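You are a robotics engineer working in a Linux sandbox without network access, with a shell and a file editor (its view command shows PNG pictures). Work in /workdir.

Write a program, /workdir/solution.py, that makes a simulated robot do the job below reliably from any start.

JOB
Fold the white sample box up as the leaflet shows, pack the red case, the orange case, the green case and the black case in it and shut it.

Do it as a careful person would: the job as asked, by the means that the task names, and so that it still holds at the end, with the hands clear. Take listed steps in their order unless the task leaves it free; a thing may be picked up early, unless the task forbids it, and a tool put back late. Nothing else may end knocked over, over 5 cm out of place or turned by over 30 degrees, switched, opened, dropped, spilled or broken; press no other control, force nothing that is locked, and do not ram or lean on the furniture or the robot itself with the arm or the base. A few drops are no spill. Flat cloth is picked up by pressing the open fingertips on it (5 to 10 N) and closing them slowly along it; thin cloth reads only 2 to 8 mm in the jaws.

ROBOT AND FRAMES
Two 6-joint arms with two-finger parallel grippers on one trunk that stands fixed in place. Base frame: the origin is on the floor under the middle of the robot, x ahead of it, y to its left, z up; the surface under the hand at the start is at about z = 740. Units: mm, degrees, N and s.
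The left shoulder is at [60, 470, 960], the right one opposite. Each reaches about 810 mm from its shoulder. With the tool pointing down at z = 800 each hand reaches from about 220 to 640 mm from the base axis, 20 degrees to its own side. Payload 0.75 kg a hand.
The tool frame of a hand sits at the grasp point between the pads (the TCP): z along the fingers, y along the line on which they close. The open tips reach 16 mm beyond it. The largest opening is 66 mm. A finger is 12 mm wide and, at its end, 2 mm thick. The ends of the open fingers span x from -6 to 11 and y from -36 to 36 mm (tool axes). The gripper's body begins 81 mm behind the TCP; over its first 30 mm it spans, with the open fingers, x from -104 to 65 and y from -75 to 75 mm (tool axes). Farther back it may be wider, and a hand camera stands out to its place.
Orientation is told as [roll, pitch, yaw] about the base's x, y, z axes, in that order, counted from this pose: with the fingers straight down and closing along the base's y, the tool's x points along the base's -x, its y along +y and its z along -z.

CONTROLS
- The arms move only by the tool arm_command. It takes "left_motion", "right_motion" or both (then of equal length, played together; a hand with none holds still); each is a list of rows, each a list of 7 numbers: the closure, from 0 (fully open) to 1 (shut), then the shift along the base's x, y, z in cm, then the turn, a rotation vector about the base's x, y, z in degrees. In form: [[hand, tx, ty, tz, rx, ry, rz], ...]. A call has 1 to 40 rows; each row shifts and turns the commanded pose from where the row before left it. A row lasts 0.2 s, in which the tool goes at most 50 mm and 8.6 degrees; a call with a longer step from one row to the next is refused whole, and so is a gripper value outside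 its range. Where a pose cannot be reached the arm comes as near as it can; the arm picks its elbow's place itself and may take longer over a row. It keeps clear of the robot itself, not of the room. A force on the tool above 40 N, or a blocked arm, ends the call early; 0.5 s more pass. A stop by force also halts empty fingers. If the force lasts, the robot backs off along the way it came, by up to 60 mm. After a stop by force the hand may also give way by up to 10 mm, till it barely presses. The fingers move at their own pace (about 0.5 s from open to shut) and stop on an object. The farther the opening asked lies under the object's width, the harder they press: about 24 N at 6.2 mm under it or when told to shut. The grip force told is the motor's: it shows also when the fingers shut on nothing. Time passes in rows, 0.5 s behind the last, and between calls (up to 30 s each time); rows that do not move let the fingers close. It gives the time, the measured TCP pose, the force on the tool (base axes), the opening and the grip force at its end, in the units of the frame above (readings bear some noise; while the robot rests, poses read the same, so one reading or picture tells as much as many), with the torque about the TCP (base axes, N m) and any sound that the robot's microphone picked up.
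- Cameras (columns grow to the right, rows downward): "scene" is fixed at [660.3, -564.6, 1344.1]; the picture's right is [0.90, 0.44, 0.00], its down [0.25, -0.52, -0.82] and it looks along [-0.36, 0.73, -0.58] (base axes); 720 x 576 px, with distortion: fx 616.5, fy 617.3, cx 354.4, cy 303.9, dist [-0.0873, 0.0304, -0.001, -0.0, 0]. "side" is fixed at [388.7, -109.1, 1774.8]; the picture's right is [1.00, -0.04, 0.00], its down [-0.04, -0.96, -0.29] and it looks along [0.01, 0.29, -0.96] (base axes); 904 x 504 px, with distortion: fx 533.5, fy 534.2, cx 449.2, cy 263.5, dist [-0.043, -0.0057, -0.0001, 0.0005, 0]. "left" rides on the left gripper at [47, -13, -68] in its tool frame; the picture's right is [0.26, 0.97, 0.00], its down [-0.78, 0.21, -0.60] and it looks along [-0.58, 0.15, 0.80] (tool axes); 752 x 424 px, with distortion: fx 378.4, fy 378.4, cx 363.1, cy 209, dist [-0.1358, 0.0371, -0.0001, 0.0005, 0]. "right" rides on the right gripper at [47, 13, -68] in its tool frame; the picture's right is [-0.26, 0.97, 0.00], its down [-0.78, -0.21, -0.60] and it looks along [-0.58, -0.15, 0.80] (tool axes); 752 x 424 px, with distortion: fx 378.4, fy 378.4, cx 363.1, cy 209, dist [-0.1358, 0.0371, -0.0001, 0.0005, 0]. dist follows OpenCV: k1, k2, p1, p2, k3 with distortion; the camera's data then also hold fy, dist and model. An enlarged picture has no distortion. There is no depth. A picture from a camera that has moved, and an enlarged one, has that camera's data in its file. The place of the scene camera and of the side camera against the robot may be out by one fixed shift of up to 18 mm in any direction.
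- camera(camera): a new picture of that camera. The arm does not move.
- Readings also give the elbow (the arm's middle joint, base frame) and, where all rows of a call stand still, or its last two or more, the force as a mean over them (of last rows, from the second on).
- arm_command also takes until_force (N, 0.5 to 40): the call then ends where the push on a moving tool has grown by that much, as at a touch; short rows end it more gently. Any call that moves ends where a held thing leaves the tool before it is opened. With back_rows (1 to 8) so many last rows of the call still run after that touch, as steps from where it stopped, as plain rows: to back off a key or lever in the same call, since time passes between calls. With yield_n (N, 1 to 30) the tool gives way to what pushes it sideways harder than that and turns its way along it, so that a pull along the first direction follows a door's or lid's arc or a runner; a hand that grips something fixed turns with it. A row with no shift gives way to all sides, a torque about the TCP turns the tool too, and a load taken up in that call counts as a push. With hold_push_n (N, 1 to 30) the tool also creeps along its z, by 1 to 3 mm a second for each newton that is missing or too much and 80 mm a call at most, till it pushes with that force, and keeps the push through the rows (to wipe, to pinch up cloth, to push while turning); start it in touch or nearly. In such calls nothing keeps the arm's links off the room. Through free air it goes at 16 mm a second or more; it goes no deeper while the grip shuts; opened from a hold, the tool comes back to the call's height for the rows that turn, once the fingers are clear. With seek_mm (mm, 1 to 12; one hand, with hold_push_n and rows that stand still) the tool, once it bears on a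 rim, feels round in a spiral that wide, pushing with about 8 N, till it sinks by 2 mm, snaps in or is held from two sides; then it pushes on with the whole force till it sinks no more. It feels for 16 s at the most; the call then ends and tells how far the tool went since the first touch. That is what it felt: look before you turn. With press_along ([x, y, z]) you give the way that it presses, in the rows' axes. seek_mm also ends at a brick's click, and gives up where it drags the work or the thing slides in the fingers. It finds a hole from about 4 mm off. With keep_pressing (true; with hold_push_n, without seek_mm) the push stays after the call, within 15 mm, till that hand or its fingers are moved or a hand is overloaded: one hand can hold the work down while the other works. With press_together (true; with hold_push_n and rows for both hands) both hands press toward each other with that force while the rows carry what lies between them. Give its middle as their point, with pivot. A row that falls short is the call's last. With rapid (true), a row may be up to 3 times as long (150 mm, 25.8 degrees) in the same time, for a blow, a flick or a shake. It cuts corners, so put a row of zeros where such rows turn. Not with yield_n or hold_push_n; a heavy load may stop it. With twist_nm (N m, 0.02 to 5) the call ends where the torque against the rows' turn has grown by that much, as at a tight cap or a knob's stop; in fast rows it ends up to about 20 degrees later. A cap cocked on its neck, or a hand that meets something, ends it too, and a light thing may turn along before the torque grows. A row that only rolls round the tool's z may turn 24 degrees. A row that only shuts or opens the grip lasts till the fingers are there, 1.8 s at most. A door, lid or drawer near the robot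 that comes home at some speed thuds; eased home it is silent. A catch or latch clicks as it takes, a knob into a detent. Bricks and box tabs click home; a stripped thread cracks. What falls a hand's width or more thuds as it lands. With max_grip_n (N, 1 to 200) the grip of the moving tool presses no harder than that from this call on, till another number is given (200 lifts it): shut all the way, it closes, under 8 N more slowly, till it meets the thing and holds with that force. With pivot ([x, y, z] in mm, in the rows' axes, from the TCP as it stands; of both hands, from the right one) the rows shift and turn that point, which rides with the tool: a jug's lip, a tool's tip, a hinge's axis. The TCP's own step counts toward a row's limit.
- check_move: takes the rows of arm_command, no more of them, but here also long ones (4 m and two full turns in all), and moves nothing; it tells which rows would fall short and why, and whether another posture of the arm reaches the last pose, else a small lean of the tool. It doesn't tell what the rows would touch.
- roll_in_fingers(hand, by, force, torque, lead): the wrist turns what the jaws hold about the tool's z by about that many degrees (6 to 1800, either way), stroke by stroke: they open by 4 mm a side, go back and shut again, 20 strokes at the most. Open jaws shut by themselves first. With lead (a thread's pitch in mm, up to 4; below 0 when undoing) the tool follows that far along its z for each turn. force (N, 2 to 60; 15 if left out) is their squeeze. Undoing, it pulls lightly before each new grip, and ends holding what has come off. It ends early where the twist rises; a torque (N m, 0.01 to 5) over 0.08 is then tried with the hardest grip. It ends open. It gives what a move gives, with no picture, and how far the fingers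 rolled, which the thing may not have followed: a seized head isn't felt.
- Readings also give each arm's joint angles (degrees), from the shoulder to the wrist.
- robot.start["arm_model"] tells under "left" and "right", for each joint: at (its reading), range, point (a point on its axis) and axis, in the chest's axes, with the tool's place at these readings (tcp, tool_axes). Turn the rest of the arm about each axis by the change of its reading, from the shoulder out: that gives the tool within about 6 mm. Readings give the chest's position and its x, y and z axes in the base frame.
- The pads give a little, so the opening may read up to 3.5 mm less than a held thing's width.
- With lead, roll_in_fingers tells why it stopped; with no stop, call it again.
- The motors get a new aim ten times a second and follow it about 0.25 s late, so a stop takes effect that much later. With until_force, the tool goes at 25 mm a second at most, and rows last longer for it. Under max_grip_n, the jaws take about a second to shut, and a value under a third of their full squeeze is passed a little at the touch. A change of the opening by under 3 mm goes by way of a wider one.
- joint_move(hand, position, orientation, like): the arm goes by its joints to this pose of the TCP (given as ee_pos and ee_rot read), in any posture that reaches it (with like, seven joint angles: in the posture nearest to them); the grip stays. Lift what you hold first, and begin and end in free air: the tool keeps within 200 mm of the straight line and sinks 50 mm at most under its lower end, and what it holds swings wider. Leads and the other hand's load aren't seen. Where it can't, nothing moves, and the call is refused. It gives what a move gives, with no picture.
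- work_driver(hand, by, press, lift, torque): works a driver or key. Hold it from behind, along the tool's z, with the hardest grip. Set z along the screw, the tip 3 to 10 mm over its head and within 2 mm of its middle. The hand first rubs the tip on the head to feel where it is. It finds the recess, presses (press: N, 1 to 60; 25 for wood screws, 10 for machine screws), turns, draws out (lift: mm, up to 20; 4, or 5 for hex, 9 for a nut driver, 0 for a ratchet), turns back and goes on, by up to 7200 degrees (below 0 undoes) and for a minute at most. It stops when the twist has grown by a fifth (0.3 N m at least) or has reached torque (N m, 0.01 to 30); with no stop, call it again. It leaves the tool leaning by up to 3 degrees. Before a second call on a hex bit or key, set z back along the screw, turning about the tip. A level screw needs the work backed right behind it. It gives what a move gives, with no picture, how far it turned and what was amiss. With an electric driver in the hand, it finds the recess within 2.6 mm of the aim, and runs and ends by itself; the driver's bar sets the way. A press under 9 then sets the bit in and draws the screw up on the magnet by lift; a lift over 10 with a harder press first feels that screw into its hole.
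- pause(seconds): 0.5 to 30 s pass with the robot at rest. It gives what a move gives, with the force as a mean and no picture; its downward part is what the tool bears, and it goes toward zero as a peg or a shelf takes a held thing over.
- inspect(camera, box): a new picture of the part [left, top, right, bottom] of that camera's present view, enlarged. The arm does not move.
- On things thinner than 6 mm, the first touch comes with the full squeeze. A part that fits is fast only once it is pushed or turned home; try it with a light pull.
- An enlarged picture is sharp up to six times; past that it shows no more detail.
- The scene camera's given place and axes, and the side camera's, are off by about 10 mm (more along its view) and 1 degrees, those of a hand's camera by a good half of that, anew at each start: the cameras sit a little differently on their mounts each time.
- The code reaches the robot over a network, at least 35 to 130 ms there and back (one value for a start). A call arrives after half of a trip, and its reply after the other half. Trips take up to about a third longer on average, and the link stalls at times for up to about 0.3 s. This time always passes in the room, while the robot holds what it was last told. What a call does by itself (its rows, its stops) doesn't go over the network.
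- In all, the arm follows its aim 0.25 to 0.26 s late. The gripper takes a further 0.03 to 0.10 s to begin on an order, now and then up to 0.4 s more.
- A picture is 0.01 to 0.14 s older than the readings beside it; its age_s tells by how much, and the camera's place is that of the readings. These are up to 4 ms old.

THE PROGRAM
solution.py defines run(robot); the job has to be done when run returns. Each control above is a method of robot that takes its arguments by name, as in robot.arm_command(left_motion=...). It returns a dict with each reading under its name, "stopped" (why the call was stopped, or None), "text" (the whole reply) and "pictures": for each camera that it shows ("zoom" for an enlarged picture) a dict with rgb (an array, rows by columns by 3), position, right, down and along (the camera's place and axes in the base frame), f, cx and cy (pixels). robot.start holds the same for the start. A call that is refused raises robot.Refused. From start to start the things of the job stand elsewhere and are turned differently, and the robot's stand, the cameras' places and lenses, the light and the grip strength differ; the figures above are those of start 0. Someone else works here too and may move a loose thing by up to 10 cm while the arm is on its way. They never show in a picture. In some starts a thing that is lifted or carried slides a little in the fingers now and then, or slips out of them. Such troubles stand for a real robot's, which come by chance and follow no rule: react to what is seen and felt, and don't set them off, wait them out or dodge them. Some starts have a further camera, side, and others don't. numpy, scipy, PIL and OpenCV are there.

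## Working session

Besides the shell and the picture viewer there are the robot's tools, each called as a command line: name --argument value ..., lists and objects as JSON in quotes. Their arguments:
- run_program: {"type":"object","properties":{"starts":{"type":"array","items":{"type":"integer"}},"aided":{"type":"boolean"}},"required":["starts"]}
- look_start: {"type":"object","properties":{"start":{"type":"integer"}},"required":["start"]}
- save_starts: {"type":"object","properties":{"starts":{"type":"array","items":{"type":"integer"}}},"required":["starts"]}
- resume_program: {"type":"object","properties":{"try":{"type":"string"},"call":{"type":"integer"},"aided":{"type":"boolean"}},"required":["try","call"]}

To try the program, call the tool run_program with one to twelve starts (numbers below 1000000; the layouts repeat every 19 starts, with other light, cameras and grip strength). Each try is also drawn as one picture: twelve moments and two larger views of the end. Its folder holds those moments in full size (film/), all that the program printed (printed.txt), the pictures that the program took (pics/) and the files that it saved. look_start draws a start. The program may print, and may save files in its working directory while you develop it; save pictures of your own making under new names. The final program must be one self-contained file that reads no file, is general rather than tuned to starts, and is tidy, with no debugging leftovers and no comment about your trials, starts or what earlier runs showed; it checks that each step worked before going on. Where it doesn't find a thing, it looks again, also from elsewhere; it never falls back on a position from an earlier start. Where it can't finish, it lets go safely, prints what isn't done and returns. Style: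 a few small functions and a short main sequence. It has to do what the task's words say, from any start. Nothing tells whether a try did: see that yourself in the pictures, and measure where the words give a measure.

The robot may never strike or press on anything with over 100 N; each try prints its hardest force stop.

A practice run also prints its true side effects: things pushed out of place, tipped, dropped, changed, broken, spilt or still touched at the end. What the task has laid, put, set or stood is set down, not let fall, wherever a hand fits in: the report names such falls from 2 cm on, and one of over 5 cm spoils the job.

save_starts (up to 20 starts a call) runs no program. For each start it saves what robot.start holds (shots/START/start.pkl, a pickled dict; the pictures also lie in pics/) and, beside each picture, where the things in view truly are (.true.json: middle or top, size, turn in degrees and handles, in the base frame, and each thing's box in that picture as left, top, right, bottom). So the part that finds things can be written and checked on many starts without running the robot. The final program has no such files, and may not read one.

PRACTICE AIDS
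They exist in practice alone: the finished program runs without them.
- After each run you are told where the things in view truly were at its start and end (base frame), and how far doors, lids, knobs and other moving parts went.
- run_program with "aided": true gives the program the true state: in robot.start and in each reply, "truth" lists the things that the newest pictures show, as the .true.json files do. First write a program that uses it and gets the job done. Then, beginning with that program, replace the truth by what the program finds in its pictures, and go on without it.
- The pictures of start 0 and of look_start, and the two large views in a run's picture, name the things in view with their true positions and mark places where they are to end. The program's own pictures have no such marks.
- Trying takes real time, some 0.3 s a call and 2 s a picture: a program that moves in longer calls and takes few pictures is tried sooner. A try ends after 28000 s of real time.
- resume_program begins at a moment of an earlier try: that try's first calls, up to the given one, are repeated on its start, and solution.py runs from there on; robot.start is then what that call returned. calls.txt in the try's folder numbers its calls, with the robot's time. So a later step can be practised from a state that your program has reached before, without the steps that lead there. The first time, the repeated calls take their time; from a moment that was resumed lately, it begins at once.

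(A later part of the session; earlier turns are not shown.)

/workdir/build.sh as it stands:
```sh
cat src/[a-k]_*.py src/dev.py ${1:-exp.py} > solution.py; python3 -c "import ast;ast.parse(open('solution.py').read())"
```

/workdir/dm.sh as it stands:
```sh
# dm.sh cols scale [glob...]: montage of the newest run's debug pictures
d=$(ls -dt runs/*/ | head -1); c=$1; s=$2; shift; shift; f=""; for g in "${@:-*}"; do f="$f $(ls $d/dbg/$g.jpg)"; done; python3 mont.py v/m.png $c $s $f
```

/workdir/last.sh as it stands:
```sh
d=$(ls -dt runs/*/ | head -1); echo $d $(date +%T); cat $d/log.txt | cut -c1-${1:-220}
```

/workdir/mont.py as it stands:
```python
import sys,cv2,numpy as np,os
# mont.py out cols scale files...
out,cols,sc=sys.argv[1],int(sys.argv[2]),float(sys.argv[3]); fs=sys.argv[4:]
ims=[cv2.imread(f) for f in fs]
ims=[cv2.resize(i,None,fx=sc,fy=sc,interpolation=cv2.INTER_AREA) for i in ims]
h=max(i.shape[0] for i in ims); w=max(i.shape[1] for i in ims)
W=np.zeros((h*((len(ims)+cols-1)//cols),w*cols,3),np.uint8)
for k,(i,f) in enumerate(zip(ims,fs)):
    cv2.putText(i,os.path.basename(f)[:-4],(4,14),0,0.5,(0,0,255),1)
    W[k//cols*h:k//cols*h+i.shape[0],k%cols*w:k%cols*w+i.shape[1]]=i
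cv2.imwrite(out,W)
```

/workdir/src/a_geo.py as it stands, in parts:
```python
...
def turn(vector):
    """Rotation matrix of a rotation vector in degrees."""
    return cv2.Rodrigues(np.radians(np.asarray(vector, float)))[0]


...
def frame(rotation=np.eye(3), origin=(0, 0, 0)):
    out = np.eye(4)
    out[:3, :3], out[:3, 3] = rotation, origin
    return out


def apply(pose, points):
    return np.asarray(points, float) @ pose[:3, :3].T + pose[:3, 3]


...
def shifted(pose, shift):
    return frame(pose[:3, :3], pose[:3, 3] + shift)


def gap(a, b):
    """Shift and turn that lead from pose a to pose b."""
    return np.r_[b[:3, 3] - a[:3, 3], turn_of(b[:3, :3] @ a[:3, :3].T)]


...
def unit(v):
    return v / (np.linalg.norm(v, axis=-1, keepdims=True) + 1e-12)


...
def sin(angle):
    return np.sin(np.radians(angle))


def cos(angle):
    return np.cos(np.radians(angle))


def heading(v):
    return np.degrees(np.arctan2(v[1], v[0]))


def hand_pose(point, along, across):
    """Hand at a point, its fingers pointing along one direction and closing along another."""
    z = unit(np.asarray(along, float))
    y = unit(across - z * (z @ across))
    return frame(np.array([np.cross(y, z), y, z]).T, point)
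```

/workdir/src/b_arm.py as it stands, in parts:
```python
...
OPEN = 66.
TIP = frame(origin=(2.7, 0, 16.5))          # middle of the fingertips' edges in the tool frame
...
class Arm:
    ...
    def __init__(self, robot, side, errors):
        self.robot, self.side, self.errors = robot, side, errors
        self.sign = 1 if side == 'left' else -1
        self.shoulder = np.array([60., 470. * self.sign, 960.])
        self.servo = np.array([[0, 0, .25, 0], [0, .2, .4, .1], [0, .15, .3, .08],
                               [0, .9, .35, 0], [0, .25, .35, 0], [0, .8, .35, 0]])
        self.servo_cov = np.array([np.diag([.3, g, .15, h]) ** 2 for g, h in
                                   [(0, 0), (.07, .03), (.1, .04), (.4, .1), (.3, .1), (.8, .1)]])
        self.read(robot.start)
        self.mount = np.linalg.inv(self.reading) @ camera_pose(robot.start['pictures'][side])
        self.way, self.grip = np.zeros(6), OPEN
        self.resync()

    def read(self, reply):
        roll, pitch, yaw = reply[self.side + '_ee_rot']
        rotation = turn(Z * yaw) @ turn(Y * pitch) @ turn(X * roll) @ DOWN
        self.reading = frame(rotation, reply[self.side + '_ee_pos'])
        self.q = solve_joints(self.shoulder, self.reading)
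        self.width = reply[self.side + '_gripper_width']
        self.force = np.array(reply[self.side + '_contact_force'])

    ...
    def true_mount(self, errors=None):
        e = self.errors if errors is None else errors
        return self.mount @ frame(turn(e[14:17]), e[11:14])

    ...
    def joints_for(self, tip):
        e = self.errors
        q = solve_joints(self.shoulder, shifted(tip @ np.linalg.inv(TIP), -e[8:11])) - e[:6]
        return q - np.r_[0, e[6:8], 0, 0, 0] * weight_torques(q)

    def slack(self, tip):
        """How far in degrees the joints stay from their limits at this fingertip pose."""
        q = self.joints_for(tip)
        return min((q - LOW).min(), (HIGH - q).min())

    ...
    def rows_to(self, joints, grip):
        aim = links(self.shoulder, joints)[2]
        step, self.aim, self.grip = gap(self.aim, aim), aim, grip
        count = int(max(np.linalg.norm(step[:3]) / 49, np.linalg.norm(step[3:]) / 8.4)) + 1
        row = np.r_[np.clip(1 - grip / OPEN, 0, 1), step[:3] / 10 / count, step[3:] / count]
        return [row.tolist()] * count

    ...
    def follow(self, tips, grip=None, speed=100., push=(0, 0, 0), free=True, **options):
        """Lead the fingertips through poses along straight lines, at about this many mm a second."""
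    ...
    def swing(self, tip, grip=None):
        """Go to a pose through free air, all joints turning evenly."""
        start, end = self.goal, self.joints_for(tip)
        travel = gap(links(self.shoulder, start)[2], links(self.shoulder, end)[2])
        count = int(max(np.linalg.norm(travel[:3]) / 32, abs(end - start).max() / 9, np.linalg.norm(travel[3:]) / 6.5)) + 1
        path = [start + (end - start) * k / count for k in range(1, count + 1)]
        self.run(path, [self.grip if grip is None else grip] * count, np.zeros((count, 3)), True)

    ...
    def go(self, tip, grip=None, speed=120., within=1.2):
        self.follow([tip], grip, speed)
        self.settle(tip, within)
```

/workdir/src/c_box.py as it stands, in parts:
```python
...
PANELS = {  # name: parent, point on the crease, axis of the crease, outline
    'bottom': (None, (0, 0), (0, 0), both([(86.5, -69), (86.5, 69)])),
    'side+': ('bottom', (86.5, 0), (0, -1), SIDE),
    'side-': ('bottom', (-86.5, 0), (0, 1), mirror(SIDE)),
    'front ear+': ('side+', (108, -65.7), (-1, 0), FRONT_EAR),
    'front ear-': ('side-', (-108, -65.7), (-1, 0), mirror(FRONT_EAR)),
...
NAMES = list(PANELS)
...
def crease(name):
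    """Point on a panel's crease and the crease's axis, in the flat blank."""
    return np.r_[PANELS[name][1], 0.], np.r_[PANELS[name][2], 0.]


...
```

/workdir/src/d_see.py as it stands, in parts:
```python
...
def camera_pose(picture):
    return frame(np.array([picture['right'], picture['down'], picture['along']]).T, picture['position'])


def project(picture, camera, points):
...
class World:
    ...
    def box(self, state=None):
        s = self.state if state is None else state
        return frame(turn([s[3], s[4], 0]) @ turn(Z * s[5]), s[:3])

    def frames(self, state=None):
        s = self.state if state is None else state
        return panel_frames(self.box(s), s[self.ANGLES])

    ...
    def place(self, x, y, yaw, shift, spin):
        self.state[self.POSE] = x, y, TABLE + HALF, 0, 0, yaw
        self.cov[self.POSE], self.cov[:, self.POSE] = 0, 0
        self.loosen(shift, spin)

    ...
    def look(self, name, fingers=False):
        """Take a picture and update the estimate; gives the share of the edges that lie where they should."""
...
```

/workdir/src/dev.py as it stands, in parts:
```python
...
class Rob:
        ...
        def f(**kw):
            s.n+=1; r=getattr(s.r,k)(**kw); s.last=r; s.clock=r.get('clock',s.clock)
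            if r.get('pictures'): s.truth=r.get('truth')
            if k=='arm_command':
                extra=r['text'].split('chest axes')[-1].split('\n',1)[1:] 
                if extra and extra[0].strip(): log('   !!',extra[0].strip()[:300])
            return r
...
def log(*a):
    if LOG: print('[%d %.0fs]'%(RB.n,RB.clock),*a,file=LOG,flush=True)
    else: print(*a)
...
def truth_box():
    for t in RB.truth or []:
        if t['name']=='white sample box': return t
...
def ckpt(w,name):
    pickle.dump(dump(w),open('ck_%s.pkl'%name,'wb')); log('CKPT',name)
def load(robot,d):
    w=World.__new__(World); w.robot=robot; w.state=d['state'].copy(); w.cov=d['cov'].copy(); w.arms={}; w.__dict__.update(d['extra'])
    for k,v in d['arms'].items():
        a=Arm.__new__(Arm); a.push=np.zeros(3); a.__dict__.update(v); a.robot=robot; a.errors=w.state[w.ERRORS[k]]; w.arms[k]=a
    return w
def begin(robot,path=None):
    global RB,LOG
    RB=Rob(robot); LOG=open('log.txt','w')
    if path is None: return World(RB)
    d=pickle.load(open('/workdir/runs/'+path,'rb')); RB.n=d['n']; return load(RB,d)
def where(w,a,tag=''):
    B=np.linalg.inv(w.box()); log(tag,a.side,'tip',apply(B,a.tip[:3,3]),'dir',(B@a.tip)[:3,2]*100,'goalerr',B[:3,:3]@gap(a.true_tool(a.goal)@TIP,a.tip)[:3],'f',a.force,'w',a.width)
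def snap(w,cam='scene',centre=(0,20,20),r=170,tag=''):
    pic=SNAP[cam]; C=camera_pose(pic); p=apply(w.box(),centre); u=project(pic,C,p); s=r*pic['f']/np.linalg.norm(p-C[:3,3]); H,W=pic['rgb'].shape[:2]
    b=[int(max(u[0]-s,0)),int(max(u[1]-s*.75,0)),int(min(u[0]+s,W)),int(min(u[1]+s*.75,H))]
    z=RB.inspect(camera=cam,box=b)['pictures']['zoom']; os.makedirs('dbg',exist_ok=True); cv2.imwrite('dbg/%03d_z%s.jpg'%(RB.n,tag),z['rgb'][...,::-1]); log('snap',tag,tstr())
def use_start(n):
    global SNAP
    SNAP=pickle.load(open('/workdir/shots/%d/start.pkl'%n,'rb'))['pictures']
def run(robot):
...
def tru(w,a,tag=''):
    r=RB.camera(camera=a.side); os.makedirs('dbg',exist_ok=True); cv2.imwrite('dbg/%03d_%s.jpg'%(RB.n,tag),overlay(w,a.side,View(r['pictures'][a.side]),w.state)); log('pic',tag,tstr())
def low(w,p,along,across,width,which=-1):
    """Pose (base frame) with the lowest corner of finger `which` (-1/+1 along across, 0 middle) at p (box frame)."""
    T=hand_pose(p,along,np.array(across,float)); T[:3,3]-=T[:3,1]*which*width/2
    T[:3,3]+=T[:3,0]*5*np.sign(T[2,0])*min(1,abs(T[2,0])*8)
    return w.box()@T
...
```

View /workdir/v/m.png

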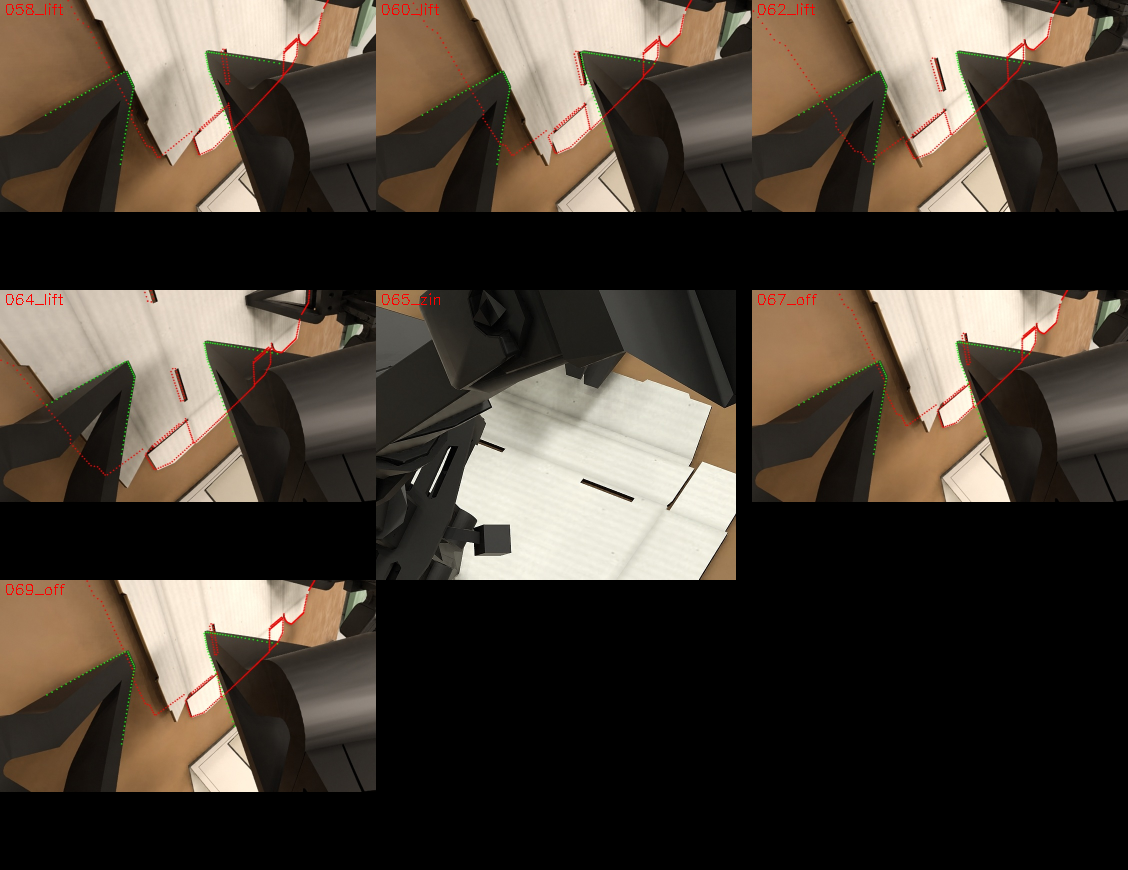

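```bash
cd /workdir && cat > exp.py <<'EOF'
def main(robot):
    w=begin(robot,'011_start13/ck_a.pkl'); use_start(13); L,R=w.arms['left'],w.arms['right']
    a=R; al=(0,1,-1.1); g=0
    P=lambda y,z: low(w,(0,y,z),al,Y,0)
    a.follow([P(-175,30)],0); a.go(P(-170,4))
    a.follow([P(-145,4),P(-125,10),P(-105,20)],speed=40,free=False); where(w,a); tru(w,a,'under')
    for y,z in ((-90,25),(-72,28),(-60,26),(-50,20),(-45,12)):
        a.follow([P(y,z)],speed=40,free=False); where(w,a); tru(w,a,'in')
        a.follow([P(y-25,z+3)],speed=60,free=False); tru(w,a,'off')
    snap(w,centre=(0,-70,30),r=120,tag='in')
    ckpt(w,'a')
EOF
sh build.sh
```

```text
(no output)
```

resume_program --try "011_start13" --call 69 --aided true

```text
start 13: the program ran to its end; ended at 102 s after 17 calls; force stops 1, the hardest at 40 N; side effects: sample box is still touched; sample box roll is still touched; sample box inner is still touched; picture: runs/012_start13/film.png
truly, at the start (base frame, mm): white sample box middle [433.0, 68.0, 741.0], turned -3.0 degrees; case middle [297.0, -229.0, 748.0], turned 19.0 degrees; white sample box inside top [433.0, 69.0, 743.0], turned -3.0 degrees; case middle [434.0, -370.0, 748.0], turned 130.0 degrees; case middle [514.0, -237.0, 748.0], turned 159.0 degrees; case middle [422.0, -259.0, 748.0], turned -27.0 degrees; white sample box left side middle [325.0, 73.0, 741.0], turned to 0.0 degrees (shut 90.0, open 0.0); white sample box left front ear middle [321.0, -20.0, 741.0], turned to -0.0 degrees (shut 90.0, open 0.0); white sample box left back ear middle [330.0, 163.0, 741.0], turned to 0.0 degrees (shut 90.0, open 0.0); white sample box front wall middle [429.0, -23.0, 741.0], turned to -0.0 degrees (shut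 90.0, open 0.0); white sample box wall top middle [428.0, -48.0, 741.0], turned to -0.0 degrees (shut 90.0, open 0.0); white sample box inner wall middle [426.0, -72.0, 741.0], turned to 0.0 degrees (shut 90.0, open 0.0); white sample box back wall middle [438.0, 158.0, 741.0], turned to -0.0 degrees (shut 90.0, open 0.0); white sample box left lid wing middle [344.0, 251.0, 741.0], turned to 0.0 degrees (shut 90.0, open 0.0); white sample box lid middle [442.0, 244.0, 741.0], turned to -0.0 degrees (shut 90.0, open 0.0); white sample box right side middle [541.0, 63.0, 741.0], turned to 0.0 degrees (shut 90.0, open 0.0)
truly, at the end (base frame, mm): white sample box middle [453.0, 104.0, 742.0], turned 10.0 degrees; case middle [297.0, -229.0, 748.0], turned 19.0 degrees; white sample box inside top [453.0, 106.0, 743.0], turned 10.0 degrees; case middle [434.0, -370.0, 748.0], turned 130.0 degrees; case middle [514.0, -237.0, 748.0], turned 159.0 degrees; case middle [422.0, -259.0, 748.0], turned -27.0 degrees; white sample box inner wall middle [473.0, -5.0, 796.0], turned to 19.9 degrees (shut 90.0, open 0.0); white sample box wall top middle [471.0, 2.0, 773.0], turned to 13.5 degrees (shut 90.0, open 0.0); white sample box front wall middle [468.0, 20.0, 756.0], turned to 40.9 degrees (shut 90.0, open 0.0); white sample box back wall middle [437.0, 194.0, 742.0], turned to 0.1 degrees (shut 90.0, open 0.0); white sample box left front ear middle [363.0, -6.0, 742.0], turned to 0.0 degrees (shut 90.0, open 0.0); white sample box right side middle [559.0, 123.0, 742.0], turned to 0.2 degrees (shut 90.0, open 0.0); white sample box left side middle [346.0, 85.0, 742.0], turned to 0.3 degrees (shut 90.0, open 0.0); white sample box right back ear middle [543.0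, 212.0, 742.0], turned to 0.4 degrees (shut 90.0, open 0.0); white sample box left back ear middle [331.0, 174.0, 742.0], turned to 0.2 degrees (shut 90.0, open 0.0); white sample box right front ear middle [576.0, 32.0, 742.0], turned to -0.0 degrees (shut 90.0, open 0.0)
truly, parts that move: white sample box left side turns from 90 (shut) to 0 (open) degrees: 0 at the start, 0 to 0.3 on the way, 0.3 at the end; white sample box left front ear turns from 90 (shut) to 0 (open) degrees: -0 at the start, -0 to -0 on the way, 0 at the end; white sample box left back ear turns from 90 (shut) to 0 (open) degrees: 0 at the start, 0 to 0.2 on the way, 0.2 at the end; white sample box front wall turns from 90 (shut) to 0 (open) degrees: -0 at the start, -0 to 41 on the way, 40.9 at the end; white sample box wall top turns from 90 (shut) to 0 (open) degrees: -0 at the start, -0 to 22.7 on the way, 13.5 at the end; white sample box inner wall turns from 90 (shut) to 0 (open) degrees: 0 at the start, 0 to 34.6 on the way, 19.9 at the end; white sample box back wall turns from 90 (shut) to 0 (open) degrees: -0 at the start, -0 to 0.2 on the way, 0.1 at the end; white sample box left lid wing turns from 90 (shut) to 0 (open) degrees: 0 at the start, 0 to 0 on the way, 0 at the end
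```

```bash
cd /workdir && sh last.sh; bash dm.sh 4 0.4
```

```text
runs/012_start13/ 17:19:44
[76 93s]  right tip [   5.8 -108.    20.6] dir [  0.7  67.2 -74.1] goalerr [ 5.8 -3.   0.6] f [-11.  -14.8   6.6] w 0.0
[77 93s] pic under T(444 82 741 y1 t0) F=12 rim=23 in=35
[78 94s]  right tip [  8.6 -99.9  22. ] dir [  0.8  66.3 -74.9] goalerr [ 8.6 -9.9 -3. ] f [-17.8 -24.6  10.3] w 0.0
[79 94s] pic in T(445 83 741 y2 t0) F=22 rim=22 in=29
[81 96s] pic off T(443 81 741 y1 t0) F=18 rim=16 in=25
[82 98s]  right tip [ 18.9 -83.3  33. ] dir [  3.1  67.4 -73.8] goalerr [ 18.9 -11.3   5. ] f [-12.2 -28.9  14.9] w 0.0
[83 98s] pic in T(449 93 741 y6 t0) F=38 rim=16 in=20
[85 99s] pic off T(447 92 741 y5 t0) F=29 rim=14 in=22
[86 102s]    !! stops so far: 1, the hardest at 40 N
stopped in row 5 (right hand): the force on the tool passed its limit at 40 N (the readings are from after the stop); the commanded pose is now the measured one
[86 102s] Traceback (most recent call last):
  File "solution.py", line 643, in run
    try: main(robot)
         ~~~~^^^^^^^
  File "solution.py", line 668, in main
    a.follow([P(y,z)],speed=40,free=False); where(w,a); tru(w,a,'in')
    ~~~~~~~~^^^^^^^^^^^^^^^^^^^^^^^^^^^^^^
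  File "solution.py", line 239, in follow
    return self.run(path, grips, pushes, free and not np.any(pushes), **options)
           ~~~~~~~~^^^^^^^^^^^^^^^^^^^^^^^^^^^^^^^^^^^^^^^^^^^^^^^^^^^^^^^^^^^^^
  File "solution.py", line 245, in run
    reply = self.send(self.rows_for(path, grips, pushes), **options)
  File "solution.py", line 222, in send
    raise Failed(f"the {self.side} arm was stopped: {reply['stopped']}")
<run_path>.Failed: the right arm was stopped: stopped in row 5 (right hand): the force on the tool passed its limit at 40 N (the readings are from after the stop); the commanded pose is now the measured one
```

View /workdir/v/m.png

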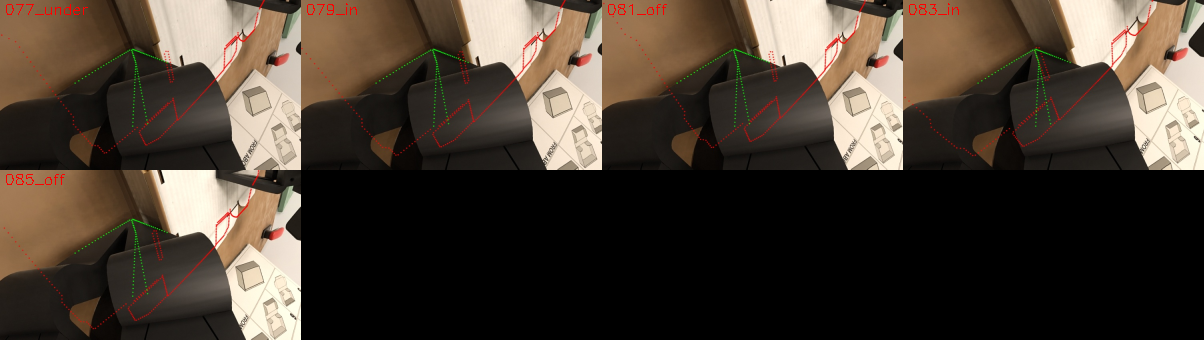

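```bash
cd /workdir && cat > top.py <<'EOF'
import pickle,sys,json,glob
exec(open('src/a_geo.py').read()+open('src/b_arm.py').read()+open('src/c_box.py').read()+open('src/d_see.py').read())
S=4.0
def top(pic):
    xs=np.arange(1000,0,-S); ys=np.arange(800,-700,-S)
    P=np.stack(np.broadcast_arrays(xs[:,None],ys[None],740.),-1)
    u=project(pic,camera_pose(pic),P).astype('f4')
    return cv2.remap(pic['rgb'],u[...,0],u[...,1],cv2.INTER_LINEAR)
def px(x,y): return int((800-y)/S),int((1000-x)/S)
ims=[]
for n in map(int,sys.argv[1:]):
    st=pickle.load(open('shots/%d/start.pkl'%n,'rb'))
    a=top(st['pictures']['side']); b=top(st['pictures']['scene'])
    im=np.where((a.max(2)<70)[...,None],b,a)[...,::-1].copy()
    for s in (1,-1): cv2.circle(im,px(60,470*s),int(590/S),(0,255,255),1)
    for x in range(200,1000,200): cv2.line(im,px(x,800),px(x,770),(255,255,255),1)
    for x in range(200,1000,200):
        for y in range(-600,800,200): cv2.circle(im,px(x,y),1,(255,0,0),-1)
    cv2.putText(im,str(n),(3,15),0,.6,(0,0,255),2); ims.append(im)
while len(ims)%4: ims.append(ims[0]*0)
cv2.imwrite('v/m.png',np.vstack([np.hstack(ims[i:i+4]) for i in range(0,len(ims),4)]))
EOF
python3 top.py $(seq 0 18)
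```

```text
(no output)
```

View /workdir/v/m.png

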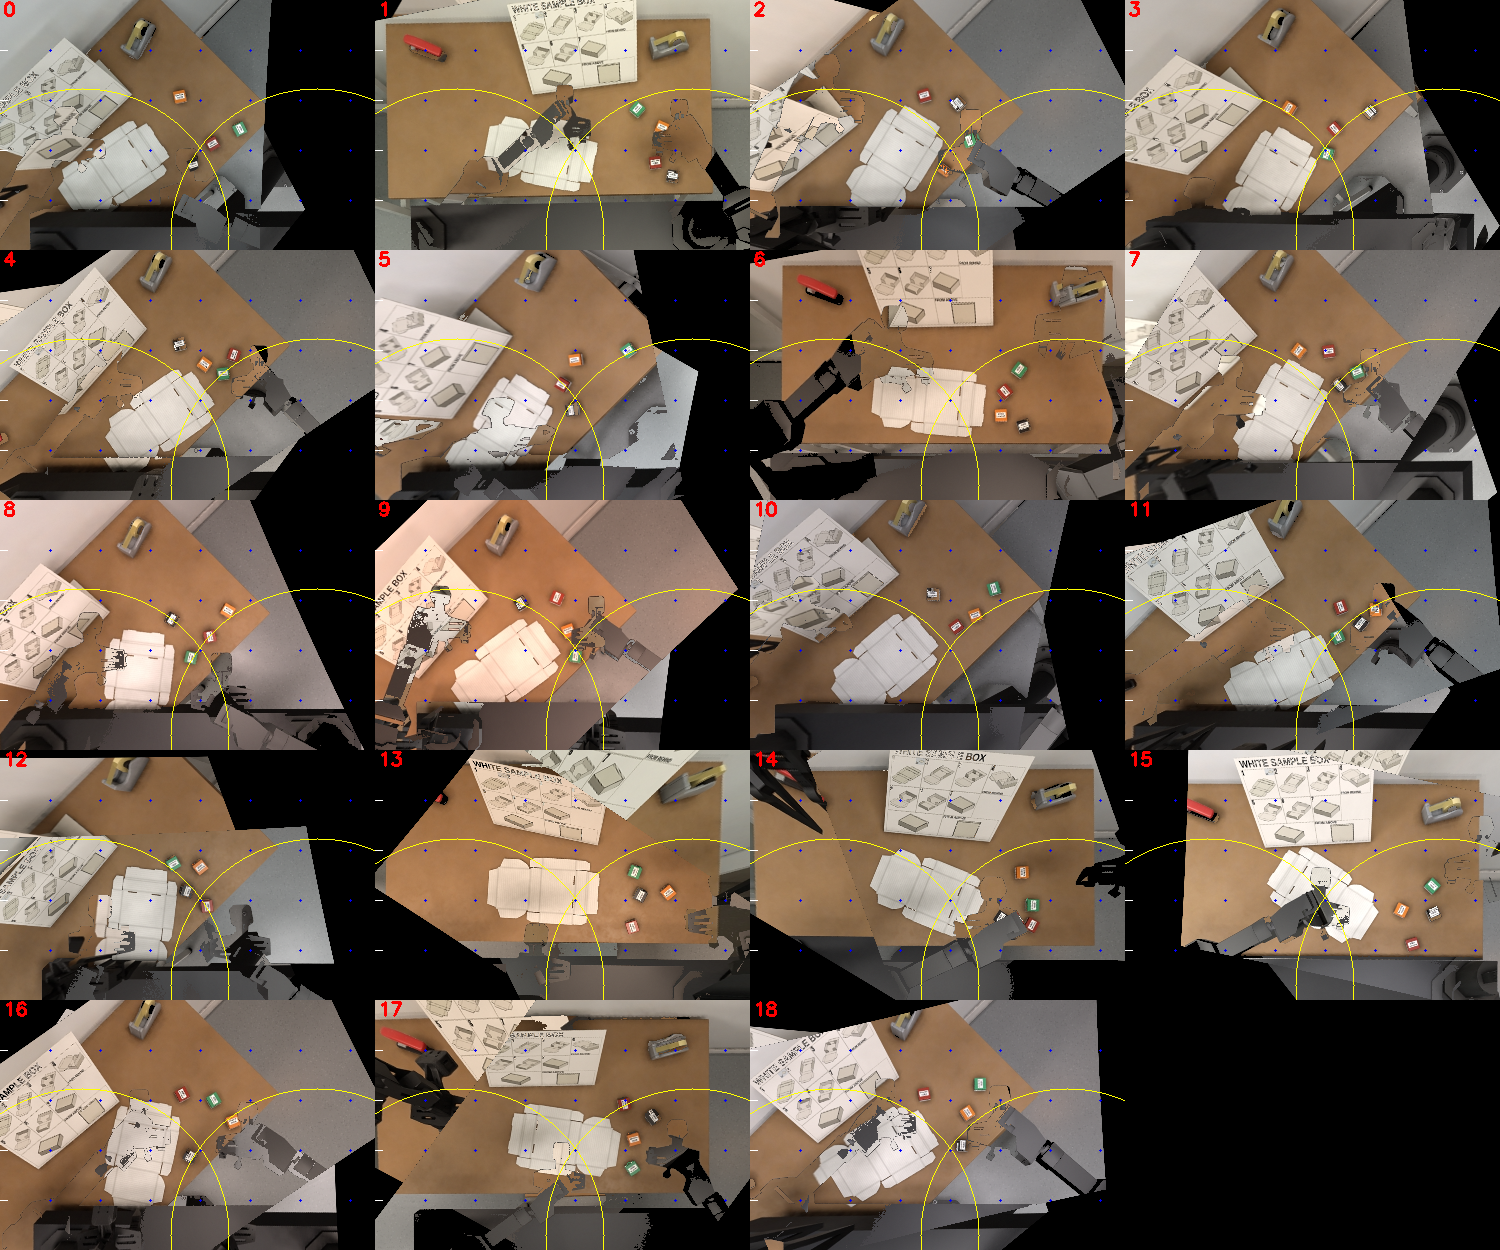

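```bash
cd /workdir && sed -n '/^def viewpose/,$p' runs/005_start13/solution.py; cut -c1-150 runs/005_start13/log.txt | head -14; python3 - <<'EOF'
import pickle
s=pickle.load(open('shots/10/start.pkl','rb')); print(s.keys()); print(s['left_ee_pos'],s['right_ee_pos'])
EOF
```

```text
def viewpose(arm,target,dist,along,across):
    T=hand_pose(np.zeros(3),along,np.array(across,float)); C=T@np.linalg.inv(TIP)@arm.true_mount()
    return shifted(T,target-C[:3,3]-dist*unit(C[:3,2]-.25*C[:3,1]))
def calib(w,a):
    s=a.sign; c=apply(w.box(),[0,10*s,0])
    for k,(dist,al,ac,g) in enumerate([(260,(-.25,-.3*s,-1),(0,1,0),66),(220,(0,-.7*s,-1),(1*s,1,0),30),(230,(.1,-.6*s,-1),(-.7*s,1,0),66),(200,(-.1,-.15*s,-1),(.5*s,1,0),45),(200,(.25,-.7*s,-1),(0,1,0),66)]):
        T=viewpose(a,c,dist,al,ac); log(T[:3,3],a.joints_for(T))
        if a.slack(T)<0: continue
        a.swing(T,g); where(w,a); a.settle(T); where(w,a); w.look(a.side,fingers=True)
    log(a.errors); log(a.servo*10)
def main(robot):
    w=begin(robot); use_start(13); L,R=w.arms['left'],w.arms['right']; b=truth_box()
    log(RB.check_move(left_motion=[[0,0,0,0,0,0,0]])['text'])
    w.place(*b['centre'][:2],b['yaw'],3,1)
    calib(w,L)
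    L.swing(hand_pose([330,300,930],[0,-.3,-1],Y))
    calib(w,R)
    ckpt(w,'cal')
[1 0s] every row is in reach
[1 0s] [416.3 109.3 911.3] [-36.3  33.3  69.3 -21.7  79.6 -33.9]
[2 2s]  left tip [-18.   40.  164.8] dir [-22.3 -28.  -93.4] goalerr [ 0.8 -0.4 -5. ] f [ 2.3 -1.3  5.8] w 66.0
[6 6s]  left tip [-17.5  40.2 171.8] dir [-21.2 -29.6 -93.2] goalerr [ 1.3 -0.2  2. ] f [ 2.9 -2.1  5.8] w 66.0
[7 6s] fingers left 1.00/102 [  2.6  -0.2 -21.7   0.4   0.4  -0.8]
[7 6s] look left 0.91/380 [434.3  66.2  -3.4]  | T(433 68 741 y-3 t0) 
[7 6s] [408.2 153.4 822.1] [-29.5  25.8 107.2 -48.6  42.3  58.6]
[8 9s]  left tip [-32.4  85.8  78.3] dir [  4.8 -56.2 -82.5] goalerr [-1.2  0.3 -2.3] f [11.5 -7.1 -7. ] w 30.0
[12 12s]  left tip [-33.   86.7  77.3] dir [  3.  -56.7 -82.3] goalerr [-1.8  1.2 -3.3] f [12.1 -5.4 -5. ] w 30.0
[13 12s] fingers left 1.00/102 [  2.8  -0.1 -21.6   0.5   0.2  -0.8]
[13 12s] look left 0.93/312 [434.3  66.3  -3.6]  | T(433 68 741 y-3 t0) 
[13 12s] [404.8 114.  855.9] [-37.1  22.5 103.2 -35.1  38.6 -49.5]
[14 17s]  left tip [-32.1  44.7 115.8] dir [ 11.1 -51.1 -85.2] goalerr [ 0.2 -1.1  1.4] f [ 0.   1.4 -8.3] w 66.2
[15 18s]  left tip [-32.7  46.3 114.9] dir [ 11.3 -50.9 -85.3] goalerr [0. 0. 0.] f [13.1 -8.9 -4. ] w 66.2
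dict_keys(['stopped', 'text', 'clock', 'left_ee_pos', 'left_ee_rot', 'left_contact_force', 'left_torque', 'left_gripper_width', 'left_gripper_force', 'left_joint angles', 'left_elbow', 'right_ee_pos', 'right_ee_rot', 'right_contact_force', 'right_torque', 'right_gripper_width', 'right_gripper_force', 'right_joint angles', 'right_elbow', 'chest position', 'chest axes', 'pictures', 'arm_model'])
[449.9, 271.7, 970.4] [440.0, -737.1, 928.9]
```

```bash
cd /workdir && cat >> src/dev.py <<'EOF'
def viewpose(arm,target,dist,along,across):
    T=hand_pose(np.zeros(3),along,np.array(across,float)); C=T@np.linalg.inv(TIP)@arm.true_mount()
    return shifted(T,target-C[:3,3]-dist*unit(C[:3,2]-.25*C[:3,1]))
def calib(w,a):
    c=apply(w.box(),[0,-10,0]); Rz=turn(Z*heading(c-a.shoulder))
    for k,(dist,al,yaw) in enumerate([(270,(0,0,-1),0),(220,(.1,.5,-1),50),(220,(.1,-.5,-1),-50),(200,(-.2,0,-1),0),(200,(.6,0,-1),90)]):
        T=viewpose(a,c,dist,Rz@al,Rz@turn(Z*yaw)@Y); log(T[:3,3],a.joints_for(T))
        if a.slack(T)<0: continue
        a.swing(T,66); where(w,a); w.look(a.side,fingers=k==0)
    log(a.errors); log(a.servo*10)
EOF
cat > exp.py <<'EOF'
def main(robot):
    w=begin(robot); L,R=w.arms['left'],w.arms['right']; b=truth_box()
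    w.place(*b['centre'][:2],b['yaw'],3,1)
    calib(w,L)
    ckpt(w,'cal')
EOF
sh build.sh
```

```text
(no output)
```

run_program --starts '[10,18]' --aided true

```text
start 10: the program ran to its end; ended at 15 s after 8 calls; force stops 0; side effects: none; picture: runs/013_start10/film.png
truly, at the start (base frame, mm): white sample box middle [362.0, 224.0, 741.0], turned 41.0 degrees; case middle [480.0, -24.0, 748.0], turned -53.0 degrees; white sample box inside top [361.0, 225.0, 743.0], turned 41.0 degrees; case middle [525.0, -98.0, 748.0], turned -70.0 degrees; case middle [630.0, -169.0, 748.0], turned 17.0 degrees; case middle [606.0, 70.0, 748.0], turned 88.0 degrees; white sample box right side middle [444.0, 295.0, 741.0], turned to 0.0 degrees (shut 90.0, open 0.0); white sample box right front ear middle [505.0, 225.0, 741.0], turned to -0.0 degrees (shut 90.0, open 0.0); white sample box right back ear middle [385.0, 363.0, 741.0], turned to 0.0 degrees (shut 90.0, open 0.0); white sample box front wall middle [422.0, 155.0, 741.0], turned to -0.0 degrees (shut 90.0, open 0.0); white sample box wall top middle [438.0, 137.0, 741.0], turned to -0.0 degrees (shut 90.0, open 0.0); box leaflet middle [622.0, 428.0, 873.0], turned -49.0 degrees; white sample box back wall middle [303.0, 293.0, 741.0], turned to -0.0 degrees (shut 90.0, open 0.0); white sample box inner wall middle [454.0, 118.0, 741.0], turned to 0.0 degrees (shut 90.0, open 0.0); white sample box right lid wing middle [319.0, 424.0, 741.0], turned to 0.0 degrees (shut 90.0, open 0.0); white sample box left side middle [281.0, 153.0, 741.0], turned to 0.0 degrees (shut 90.0, open 0.0)
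truly, at the end (base frame, mm): white sample box middle [362.0, 224.0, 741.0], turned 41.0 degrees; case middle [480.0, -24.0, 748.0], turned -53.0 degrees; white sample box inside top [361.0, 225.0, 743.0], turned 41.0 degrees; case middle [525.0, -98.0, 748.0], turned -70.0 degrees; case middle [630.0, -169.0, 748.0], turned 17.0 degrees; case middle [606.0, 70.0, 748.0], turned 88.0 degrees; white sample box front wall middle [422.0, 155.0, 741.0], turned to -0.0 degrees (shut 90.0, open 0.0); white sample box back wall middle [303.0, 293.0, 741.0], turned to -0.0 degrees (shut 90.0, open 0.0); white sample box left side middle [281.0, 153.0, 741.0], turned to 0.0 degrees (shut 90.0, open 0.0); white sample box wall top middle [438.0, 137.0, 741.0], turned to -0.0 degrees (shut 90.0, open 0.0); white sample box right side middle [444.0, 295.0, 741.0], turned to 0.0 degrees (shut 90.0, open 0.0); white sample box left back ear middle [222.0, 222.0, 741.0], turned to 0.0 degrees (shut 90.0, open 0.0); white sample box left front ear middle [341.0, 83.0, 741.0], turned to -0.0 degrees (shut 90.0, open 0.0); white sample box inner wall middle [454.0, 118.0, 741.0], turned to 0.0 degrees (shut 90.0, open 0.0); white sample box right back ear middle [385.0, 363.0, 741.0], turned to 0.0 degrees (shut 90.0, open 0.0); white sample box right front ear middle [505.0, 225.0, 741.0], turned to -0.0 degrees (shut 90.0, open 0.0)
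truly, parts that move: white sample box right side turns from 90 (shut) to 0 (open) degrees: 0 at the start, 0 to 0 on the way, 0 at the end; white sample box right front ear turns from 90 (shut) to 0 (open) degrees: -0 at the start, -0 to -0 on the way, -0 at the end; white sample box right back ear turns from 90 (shut) to 0 (open) degrees: 0 at the start, 0 to 0 on the way, 0 at the end; white sample box front wall turns from 90 (shut) to 0 (open) degrees: -0 at the start, -0 to -0 on the way, -0 at the end; white sample box wall top turns from 90 (shut) to 0 (open) degrees: -0 at the start, -0 to -0 on the way, -0 at the end; white sample box back wall turns from 90 (shut) to 0 (open) degrees: -0 at the start, -0 to -0 on the way, -0 at the end; white sample box inner wall turns from 90 (shut) to 0 (open) degrees: 0 at the start, 0 to 0 on the way, 0 at the end; white sample box right lid wing turns from 90 (shut) to 0 (open) degrees: 0 at the start, 0 to 0 on the way, 0 at the end

start 18: the program ran to its end; ended at 14 s after 8 calls; force stops 0; side effects: none; picture: runs/013_start18/film.png
truly, at the start (base frame, mm): white sample box middle [404.0, 214.0, 741.0], turned 31.0 degrees; case middle [617.0, 96.0, 748.0], turned -80.0 degrees; white sample box inside top [403.0, 216.0, 743.0], turned 31.0 degrees; case middle [542.0, -77.0, 748.0], turned 33.0 degrees; case middle [657.0, -128.0, 748.0], turned 2.0 degrees; case middle [413.0, -58.0, 748.0], turned -4.0 degrees; white sample box left side middle [311.0, 158.0, 741.0], turned to 0.0 degrees (shut 90.0, open 0.0); white sample box front wall middle [451.0, 137.0, 741.0], turned to -0.0 degrees (shut 90.0, open 0.0); white sample box left front ear middle [360.0, 79.0, 741.0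], turned to -0.0 degrees (shut 90.0, open 0.0); white sample box wall top middle [464.0, 116.0, 741.0], turned to -0.0 degrees (shut 90.0, open 0.0); white sample box back wall middle [356.0, 292.0, 741.0], turned to -0.0 degrees (shut 90.0, open 0.0); white sample box left back ear middle [265.0, 235.0, 741.0], turned to 0.0 degrees (shut 90.0, open 0.0); white sample box inner wall middle [477.0, 95.0, 741.0], turned to 0.0 degrees (shut 90.0, open 0.0); white sample box right side middle [496.0, 271.0, 741.0], turned to 0.0 degrees (shut 90.0, open 0.0); white sample box right front ear middle [544.0, 191.0, 741.0], turned to -0.0 degrees (shut 90.0, open 0.0); white sample box right back ear middle [449.0, 347.0, 741.0], turned to 0.0 degrees (shut 90.0, open 0.0)
truly, at the end (base frame, mm): white sample box middle [404.0, 214.0, 741.0], turned 31.0 degrees; case middle [617.0, 96.0, 748.0], turned -80.0 degrees; white sample box inside top [403.0, 216.0, 743.0], turned 31.0 degrees; case middle [542.0, -77.0, 748.0], turned 33.0 degrees; case middle [657.0, -128.0, 748.0], turned 2.0 degrees; case middle [413.0, -58.0, 748.0], turned -4.0 degrees; white sample box front wall middle [451.0, 137.0, 741.0], turned to -0.0 degrees (shut 90.0, open 0.0); white sample box left side middle [311.0, 158.0, 741.0], turned to 0.0 degrees (shut 90.0, open 0.0); white sample box back wall middle [356.0, 292.0, 741.0], turned to -0.0 degrees (shut 90.0, open 0.0); white sample box wall top middle [464.0, 116.0, 741.0], turned to -0.0 degrees (shut 90.0, open 0.0); white sample box right side middle [496.0, 271.0, 741.0], turned to 0.0 degrees (shut 90.0, open 0.0); white sample box left front ear middle [360.0, 79.0, 741.0], turned to -0.0 degrees (shut 90.0, open 0.0);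 white sample box left back ear middle [265.0, 235.0, 741.0], turned to 0.0 degrees (shut 90.0, open 0.0); white sample box inner wall middle [477.0, 95.0, 741.0], turned to 0.0 degrees (shut 90.0, open 0.0); white sample box right front ear middle [544.0, 191.0, 741.0], turned to -0.0 degrees (shut 90.0, open 0.0); white sample box right back ear middle [449.0, 347.0, 741.0], turned to 0.0 degrees (shut 90.0, open 0.0)
truly, parts that move: white sample box left side turns from 90 (shut) to 0 (open) degrees: 0 at the start, 0 to 0 on the way, 0 at the end; white sample box front wall turns from 90 (shut) to 0 (open) degrees: -0 at the start, -0 to -0 on the way, -0 at the end; white sample box left front ear turns from 90 (shut) to 0 (open) degrees: -0 at the start, -0 to -0 on the way, -0 at the end; white sample box wall top turns from 90 (shut) to 0 (open) degrees: -0 at the start, -0 to -0 on the way, -0 at the end; white sample box back wall turns from 90 (shut) to 0 (open) degrees: -0 at the start, -0 to -0 on the way, -0 at the end; white sample box left back ear turns from 90 (shut) to 0 (open) degrees: 0 at the start, 0 to 0 on the way, 0 at the end; white sample box inner wall turns from 90 (shut) to 0 (open) degrees: 0 at the start, 0 to 0 on the way, 0 at the end; white sample box right side turns from 90 (shut) to 0 (open) degrees: 0 at the start, 0 to 0 on the way, 0 at the end
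```

```bash
cd /workdir; ls -l --time-style=full-iso runs/01[34]*/{solution.py,log.txt,ck_cal.pkl} | cut -c35-; cat runs/013*/log.txt | cut -c1-170;  bash dm.sh 3 0.45
```

```text
6-12-21 17:24:33.404854188 +0000 runs/013_start10/ck_cal.pkl
6-12-21 17:24:33.404854188 +0000 runs/013_start10/log.txt
6-12-21 17:24:07.209612477 +0000 runs/013_start10/solution.py
6-12-21 17:24:38.343189988 +0000 runs/013_start18/ck_cal.pkl
6-12-21 17:24:38.343189988 +0000 runs/013_start18/log.txt
6-12-21 17:24:14.326002256 +0000 runs/013_start18/solution.py
[0 0s] [316.2 240.6 906.5] [-41.8   3.4 112.9   0.   63.7  -2.4]
[1 2s]  left tip [-24.4  43.4 160.8] dir [   0.3    1.3 -100. ] goalerr [-0.7  0.8 -4.1] f [10.9 -9.8 -1.8] w 65.9
[2 2s] fingers left 0.99/102 [ 0.7  5.6 -4.9  0.3  0.1  0.6]
[2 2s] look left 0.93/331 [362.8 223.6  41.1]  | T(362 224 741 y41 t0) 
[2 2s] [298.7 167.1 823.5] [-65.4  23.5 107.1  30.7  61.7 -97.2]
[3 6s]  left tip [-86.5  -5.4  81.9] dir [ 44.1  -2.4 -89.7] goalerr [-1.1 -5.  -0.1] f [-4.4 11.   2.4] w 65.9
[4 6s] look left 0.93/317 [363.5 223.1  41. ]  | T(362 224 741 y41 t0) 
[4 6s] [380.6 296.6 828. ] [-13.6  19.5 112.5 -30.5  60.1  96.4]
[5 12s]  left tip [62.4 43.8 86.5] dir [-40.5 -16.7 -89.9] goalerr [ 1.3 -0.5  0. ] f [12.4 -3.9 -5.5] w 65.9
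[6 12s] look left 0.87/319 [363.9 222.7  41.1]  | T(362 224 741 y41 t0) 
[6 12s] [353.3 216.1 838.9] [-40.6  24.5  97.1   0.2  70.7  -2.2]
[7 15s]  left tip [-11.3   5.5  97.5] dir [ -2.5  20.4 -97.9] goalerr [1.  3.5 0.2] f [-11.2   9.7   1.2] w 65.9
[8 15s] look left 0.90/263 [363.9 222.7  41. ]  | T(362 224 741 y41 t0) 
[8 15s] [318.8 218.1 826.5] [ -45.6    3.5  141.    36.6    6.7 -132.4]
[8 15s] [-0.   0.4  0.1 -0.6 -1.3  1.1 -0.  -0.  -2.   1.4  1.8  0.5  5.4 -5.   0.1  0.2  0.6]
[8 15s] [[-1.9  0.   3.4  0. ]
 [ 1.3  2.4  3.9  0.9]
 [ 0.9  1.2  1.1  0.5]
 [ 1.5 15.2  4.   0.4]
 [-1.1  5.4  1.8 -0.1]
 [-1.6  9.7  4.8  0. ]]
[8 15s] CKPT cal
[0 0s] [356.2 227.4 906.3] [-39.3  10.1 103.9   0.   66.   -2.1]
[1 2s]  left tip [-33.1  35.6 161.5] dir [   0.6    0.4 -100. ] goalerr [ 0.9 -0.5 -3.3] f [ 10.8 -10.8  -0.8] w 66.0
[2 2s] fingers left 0.99/102 [-0.4  3.   4.9 -0.   0.1  0.2]
[2 2s] look left 0.89/327 [404.2 215.4  30.5]  | T(404 214 741 y31 t0) 
[2 2s] [334.2 149.8 829.6] [-61.8  27.1  98.9  26.7  63.6 -90.9]
[3 6s]  left tip [-92.1 -24.4  89. ] dir [ 44.4   8.4 -89.2] goalerr [ 1.5 -3.4  0.9] f [-4.6 11.7  2.4] w 66.0
[4 6s] look left 0.90/278 [404.4 216.   31.2]  | T(404 214 741 y31 t0) 
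[4 6s] [420.7 293.9 833.7] [-11.4  23.6 104.  -33.4  62.1  97.9]
[5 11s]  left tip [54.9 57.6 92.3] dir [-36.  -25.5 -89.7] goalerr [ 0.6 -0.5  0.2] f [14.8 -3.5 -4.3] w 66.0
[6 11s] look left 0.84/285 [404.4 215.8  31.5]  | T(404 214 741 y31 t0) 
[6 11s] [392.6 207.  848.5] [-37.1  28.9  87.4  -3.7  74.3   3.4]
[7 14s]  left tip [-16.6   0.3 106.1] dir [ -6.5  19.2 -97.9] goalerr [-2.   1.6 -0.8] f [-12.6   9.7  -0.5] w 66.0
[8 14s] look left 0.86/302 [404.4 215.7  31.5]  | T(404 214 741 y31 t0) 
[8 14s] [352.2 205.  833.6] [ -42.4    6.1  134.9   18.5    8.  -113. ]
[8 14s] [-0.9  0.8 -0.4  3.5  0.5 -4.1 -0.   0.  -0.4 -1.8  2.4  0.1  3.1  4.8 -0.  -0.2  0.1]
[8 14s] [[-1.9  0.   3.3  0. ]
 [ 0.4  2.3  3.3  0.8]
 [ 2.3  1.  -0.1  0.3]
 [ 1.1 12.1  2.7  0.1]
 [-1.2  1.6  2.5 -0. ]
 [-1.2  9.6  4.1  0. ]]
[8 14s] CKPT cal
```

```bash
cd /workdir && python3 - <<'EOF'
s=open('src/b_arm.py').read()
s=s.replace("""        step, self.aim, self.grip = gap(self.aim, aim), aim, grip
""","""        step, self.aim = gap(self.aim, aim), aim
        self.grip = grip = grip if abs(grip - self.grip) > 3.2 or grip in (0, OPEN) else self.grip
""")
open('src/b_arm.py','w').write(s)
EOF
cat > src/e_fold.py <<'EOF'
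def hinge(world, name):
    """Frame on a panel's crease: x along it, y toward the panel when flat, z up from its parent."""
    point, axis = crease(name)
    return world.frames()[NAMES.index(PANELS[name][0])] @ frame(np.array([axis, np.cross(Z, axis), Z]).T, point)


def jaws(place, y, z, roll, side, x=0., lean=0.):
    """Hand pose in a hinge frame: fingers straight down at roll 0, the outer finger raised by a positive roll."""
    pose = hand_pose([x, y, z], -Z, Y * side)
    return place @ frame(turn(X * roll) @ turn(Y * lean) @ pose[:3, :3], pose[:3, 3])
EOF
cat > exp.py <<'EOF'
def best_side(a,f):
    return max((1,-1),key=lambda s:min(a.slack(T) for T in f(s))-.1*abs(a.joints_for(f(s)[0])[5]))
def scoop(w,a,name,r,top=45,F=8,N=8,x=0):
    H=hinge(w,name); d=OPEN-r-5
    def poses(s):
        out=[jaws(H,OPEN/2-d,z,-4,s,x) for z in (50,8,0)]; ws=[OPEN]*3
        for ro in np.arange(-4,top+1,7):
            ph=ro+np.degrees(np.arcsin(d/r*sin(ro))); wd=np.hypot(d+r*cos(ph),r*sin(ph))
            out.append(jaws(H,wd/2*cos(ro)-d+2,1.5+wd/2*sin(ro),ro,s,x)); ws.append(wd-5)
        return out,ws
    s=best_side(a,lambda s:poses(s)[0]); P,W=poses(s)
    a.swing(P[0],OPEN); w.look(a.side); H=hinge(w,name); P,W=poses(s)
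    a.go(P[1]); where(w,a,'above')
    a.follow([P[2],P[2]],speed=30,push=[0*Z,-N*Z]); where(w,a,'down'); tru(w,a,'down')
    a.follow([P[3],P[3],P[3]],[W[3]]*3,speed=30,push=-N*Z,max_grip_n=F); where(w,a,'closed'); tru(w,a,'closed')
    a.follow(P[4:7],W[4:7],speed=60,push=-N*Z); where(w,a,'rolled'); tru(w,a,'rolled')
    a.follow(P[7:],W[7:],speed=60,push=-N*Z); where(w,a,'rolled'); tru(w,a,'rolled')
    T=P[-1]; a.follow([T,shifted(T,Z*15),shifted(T,Z*50)],[OPEN]*3,speed=80,free=False); tru(w,a,'off')
def main(robot):
    w=begin(robot,'013_start10/ck_cal.pkl'); use_start(10); L,R=w.arms['left'],w.arms['right']
    scoop(w,L,'side+',42.8)
    ckpt(w,'a')
EOF
sh build.sh
```

```text
(no output)
```

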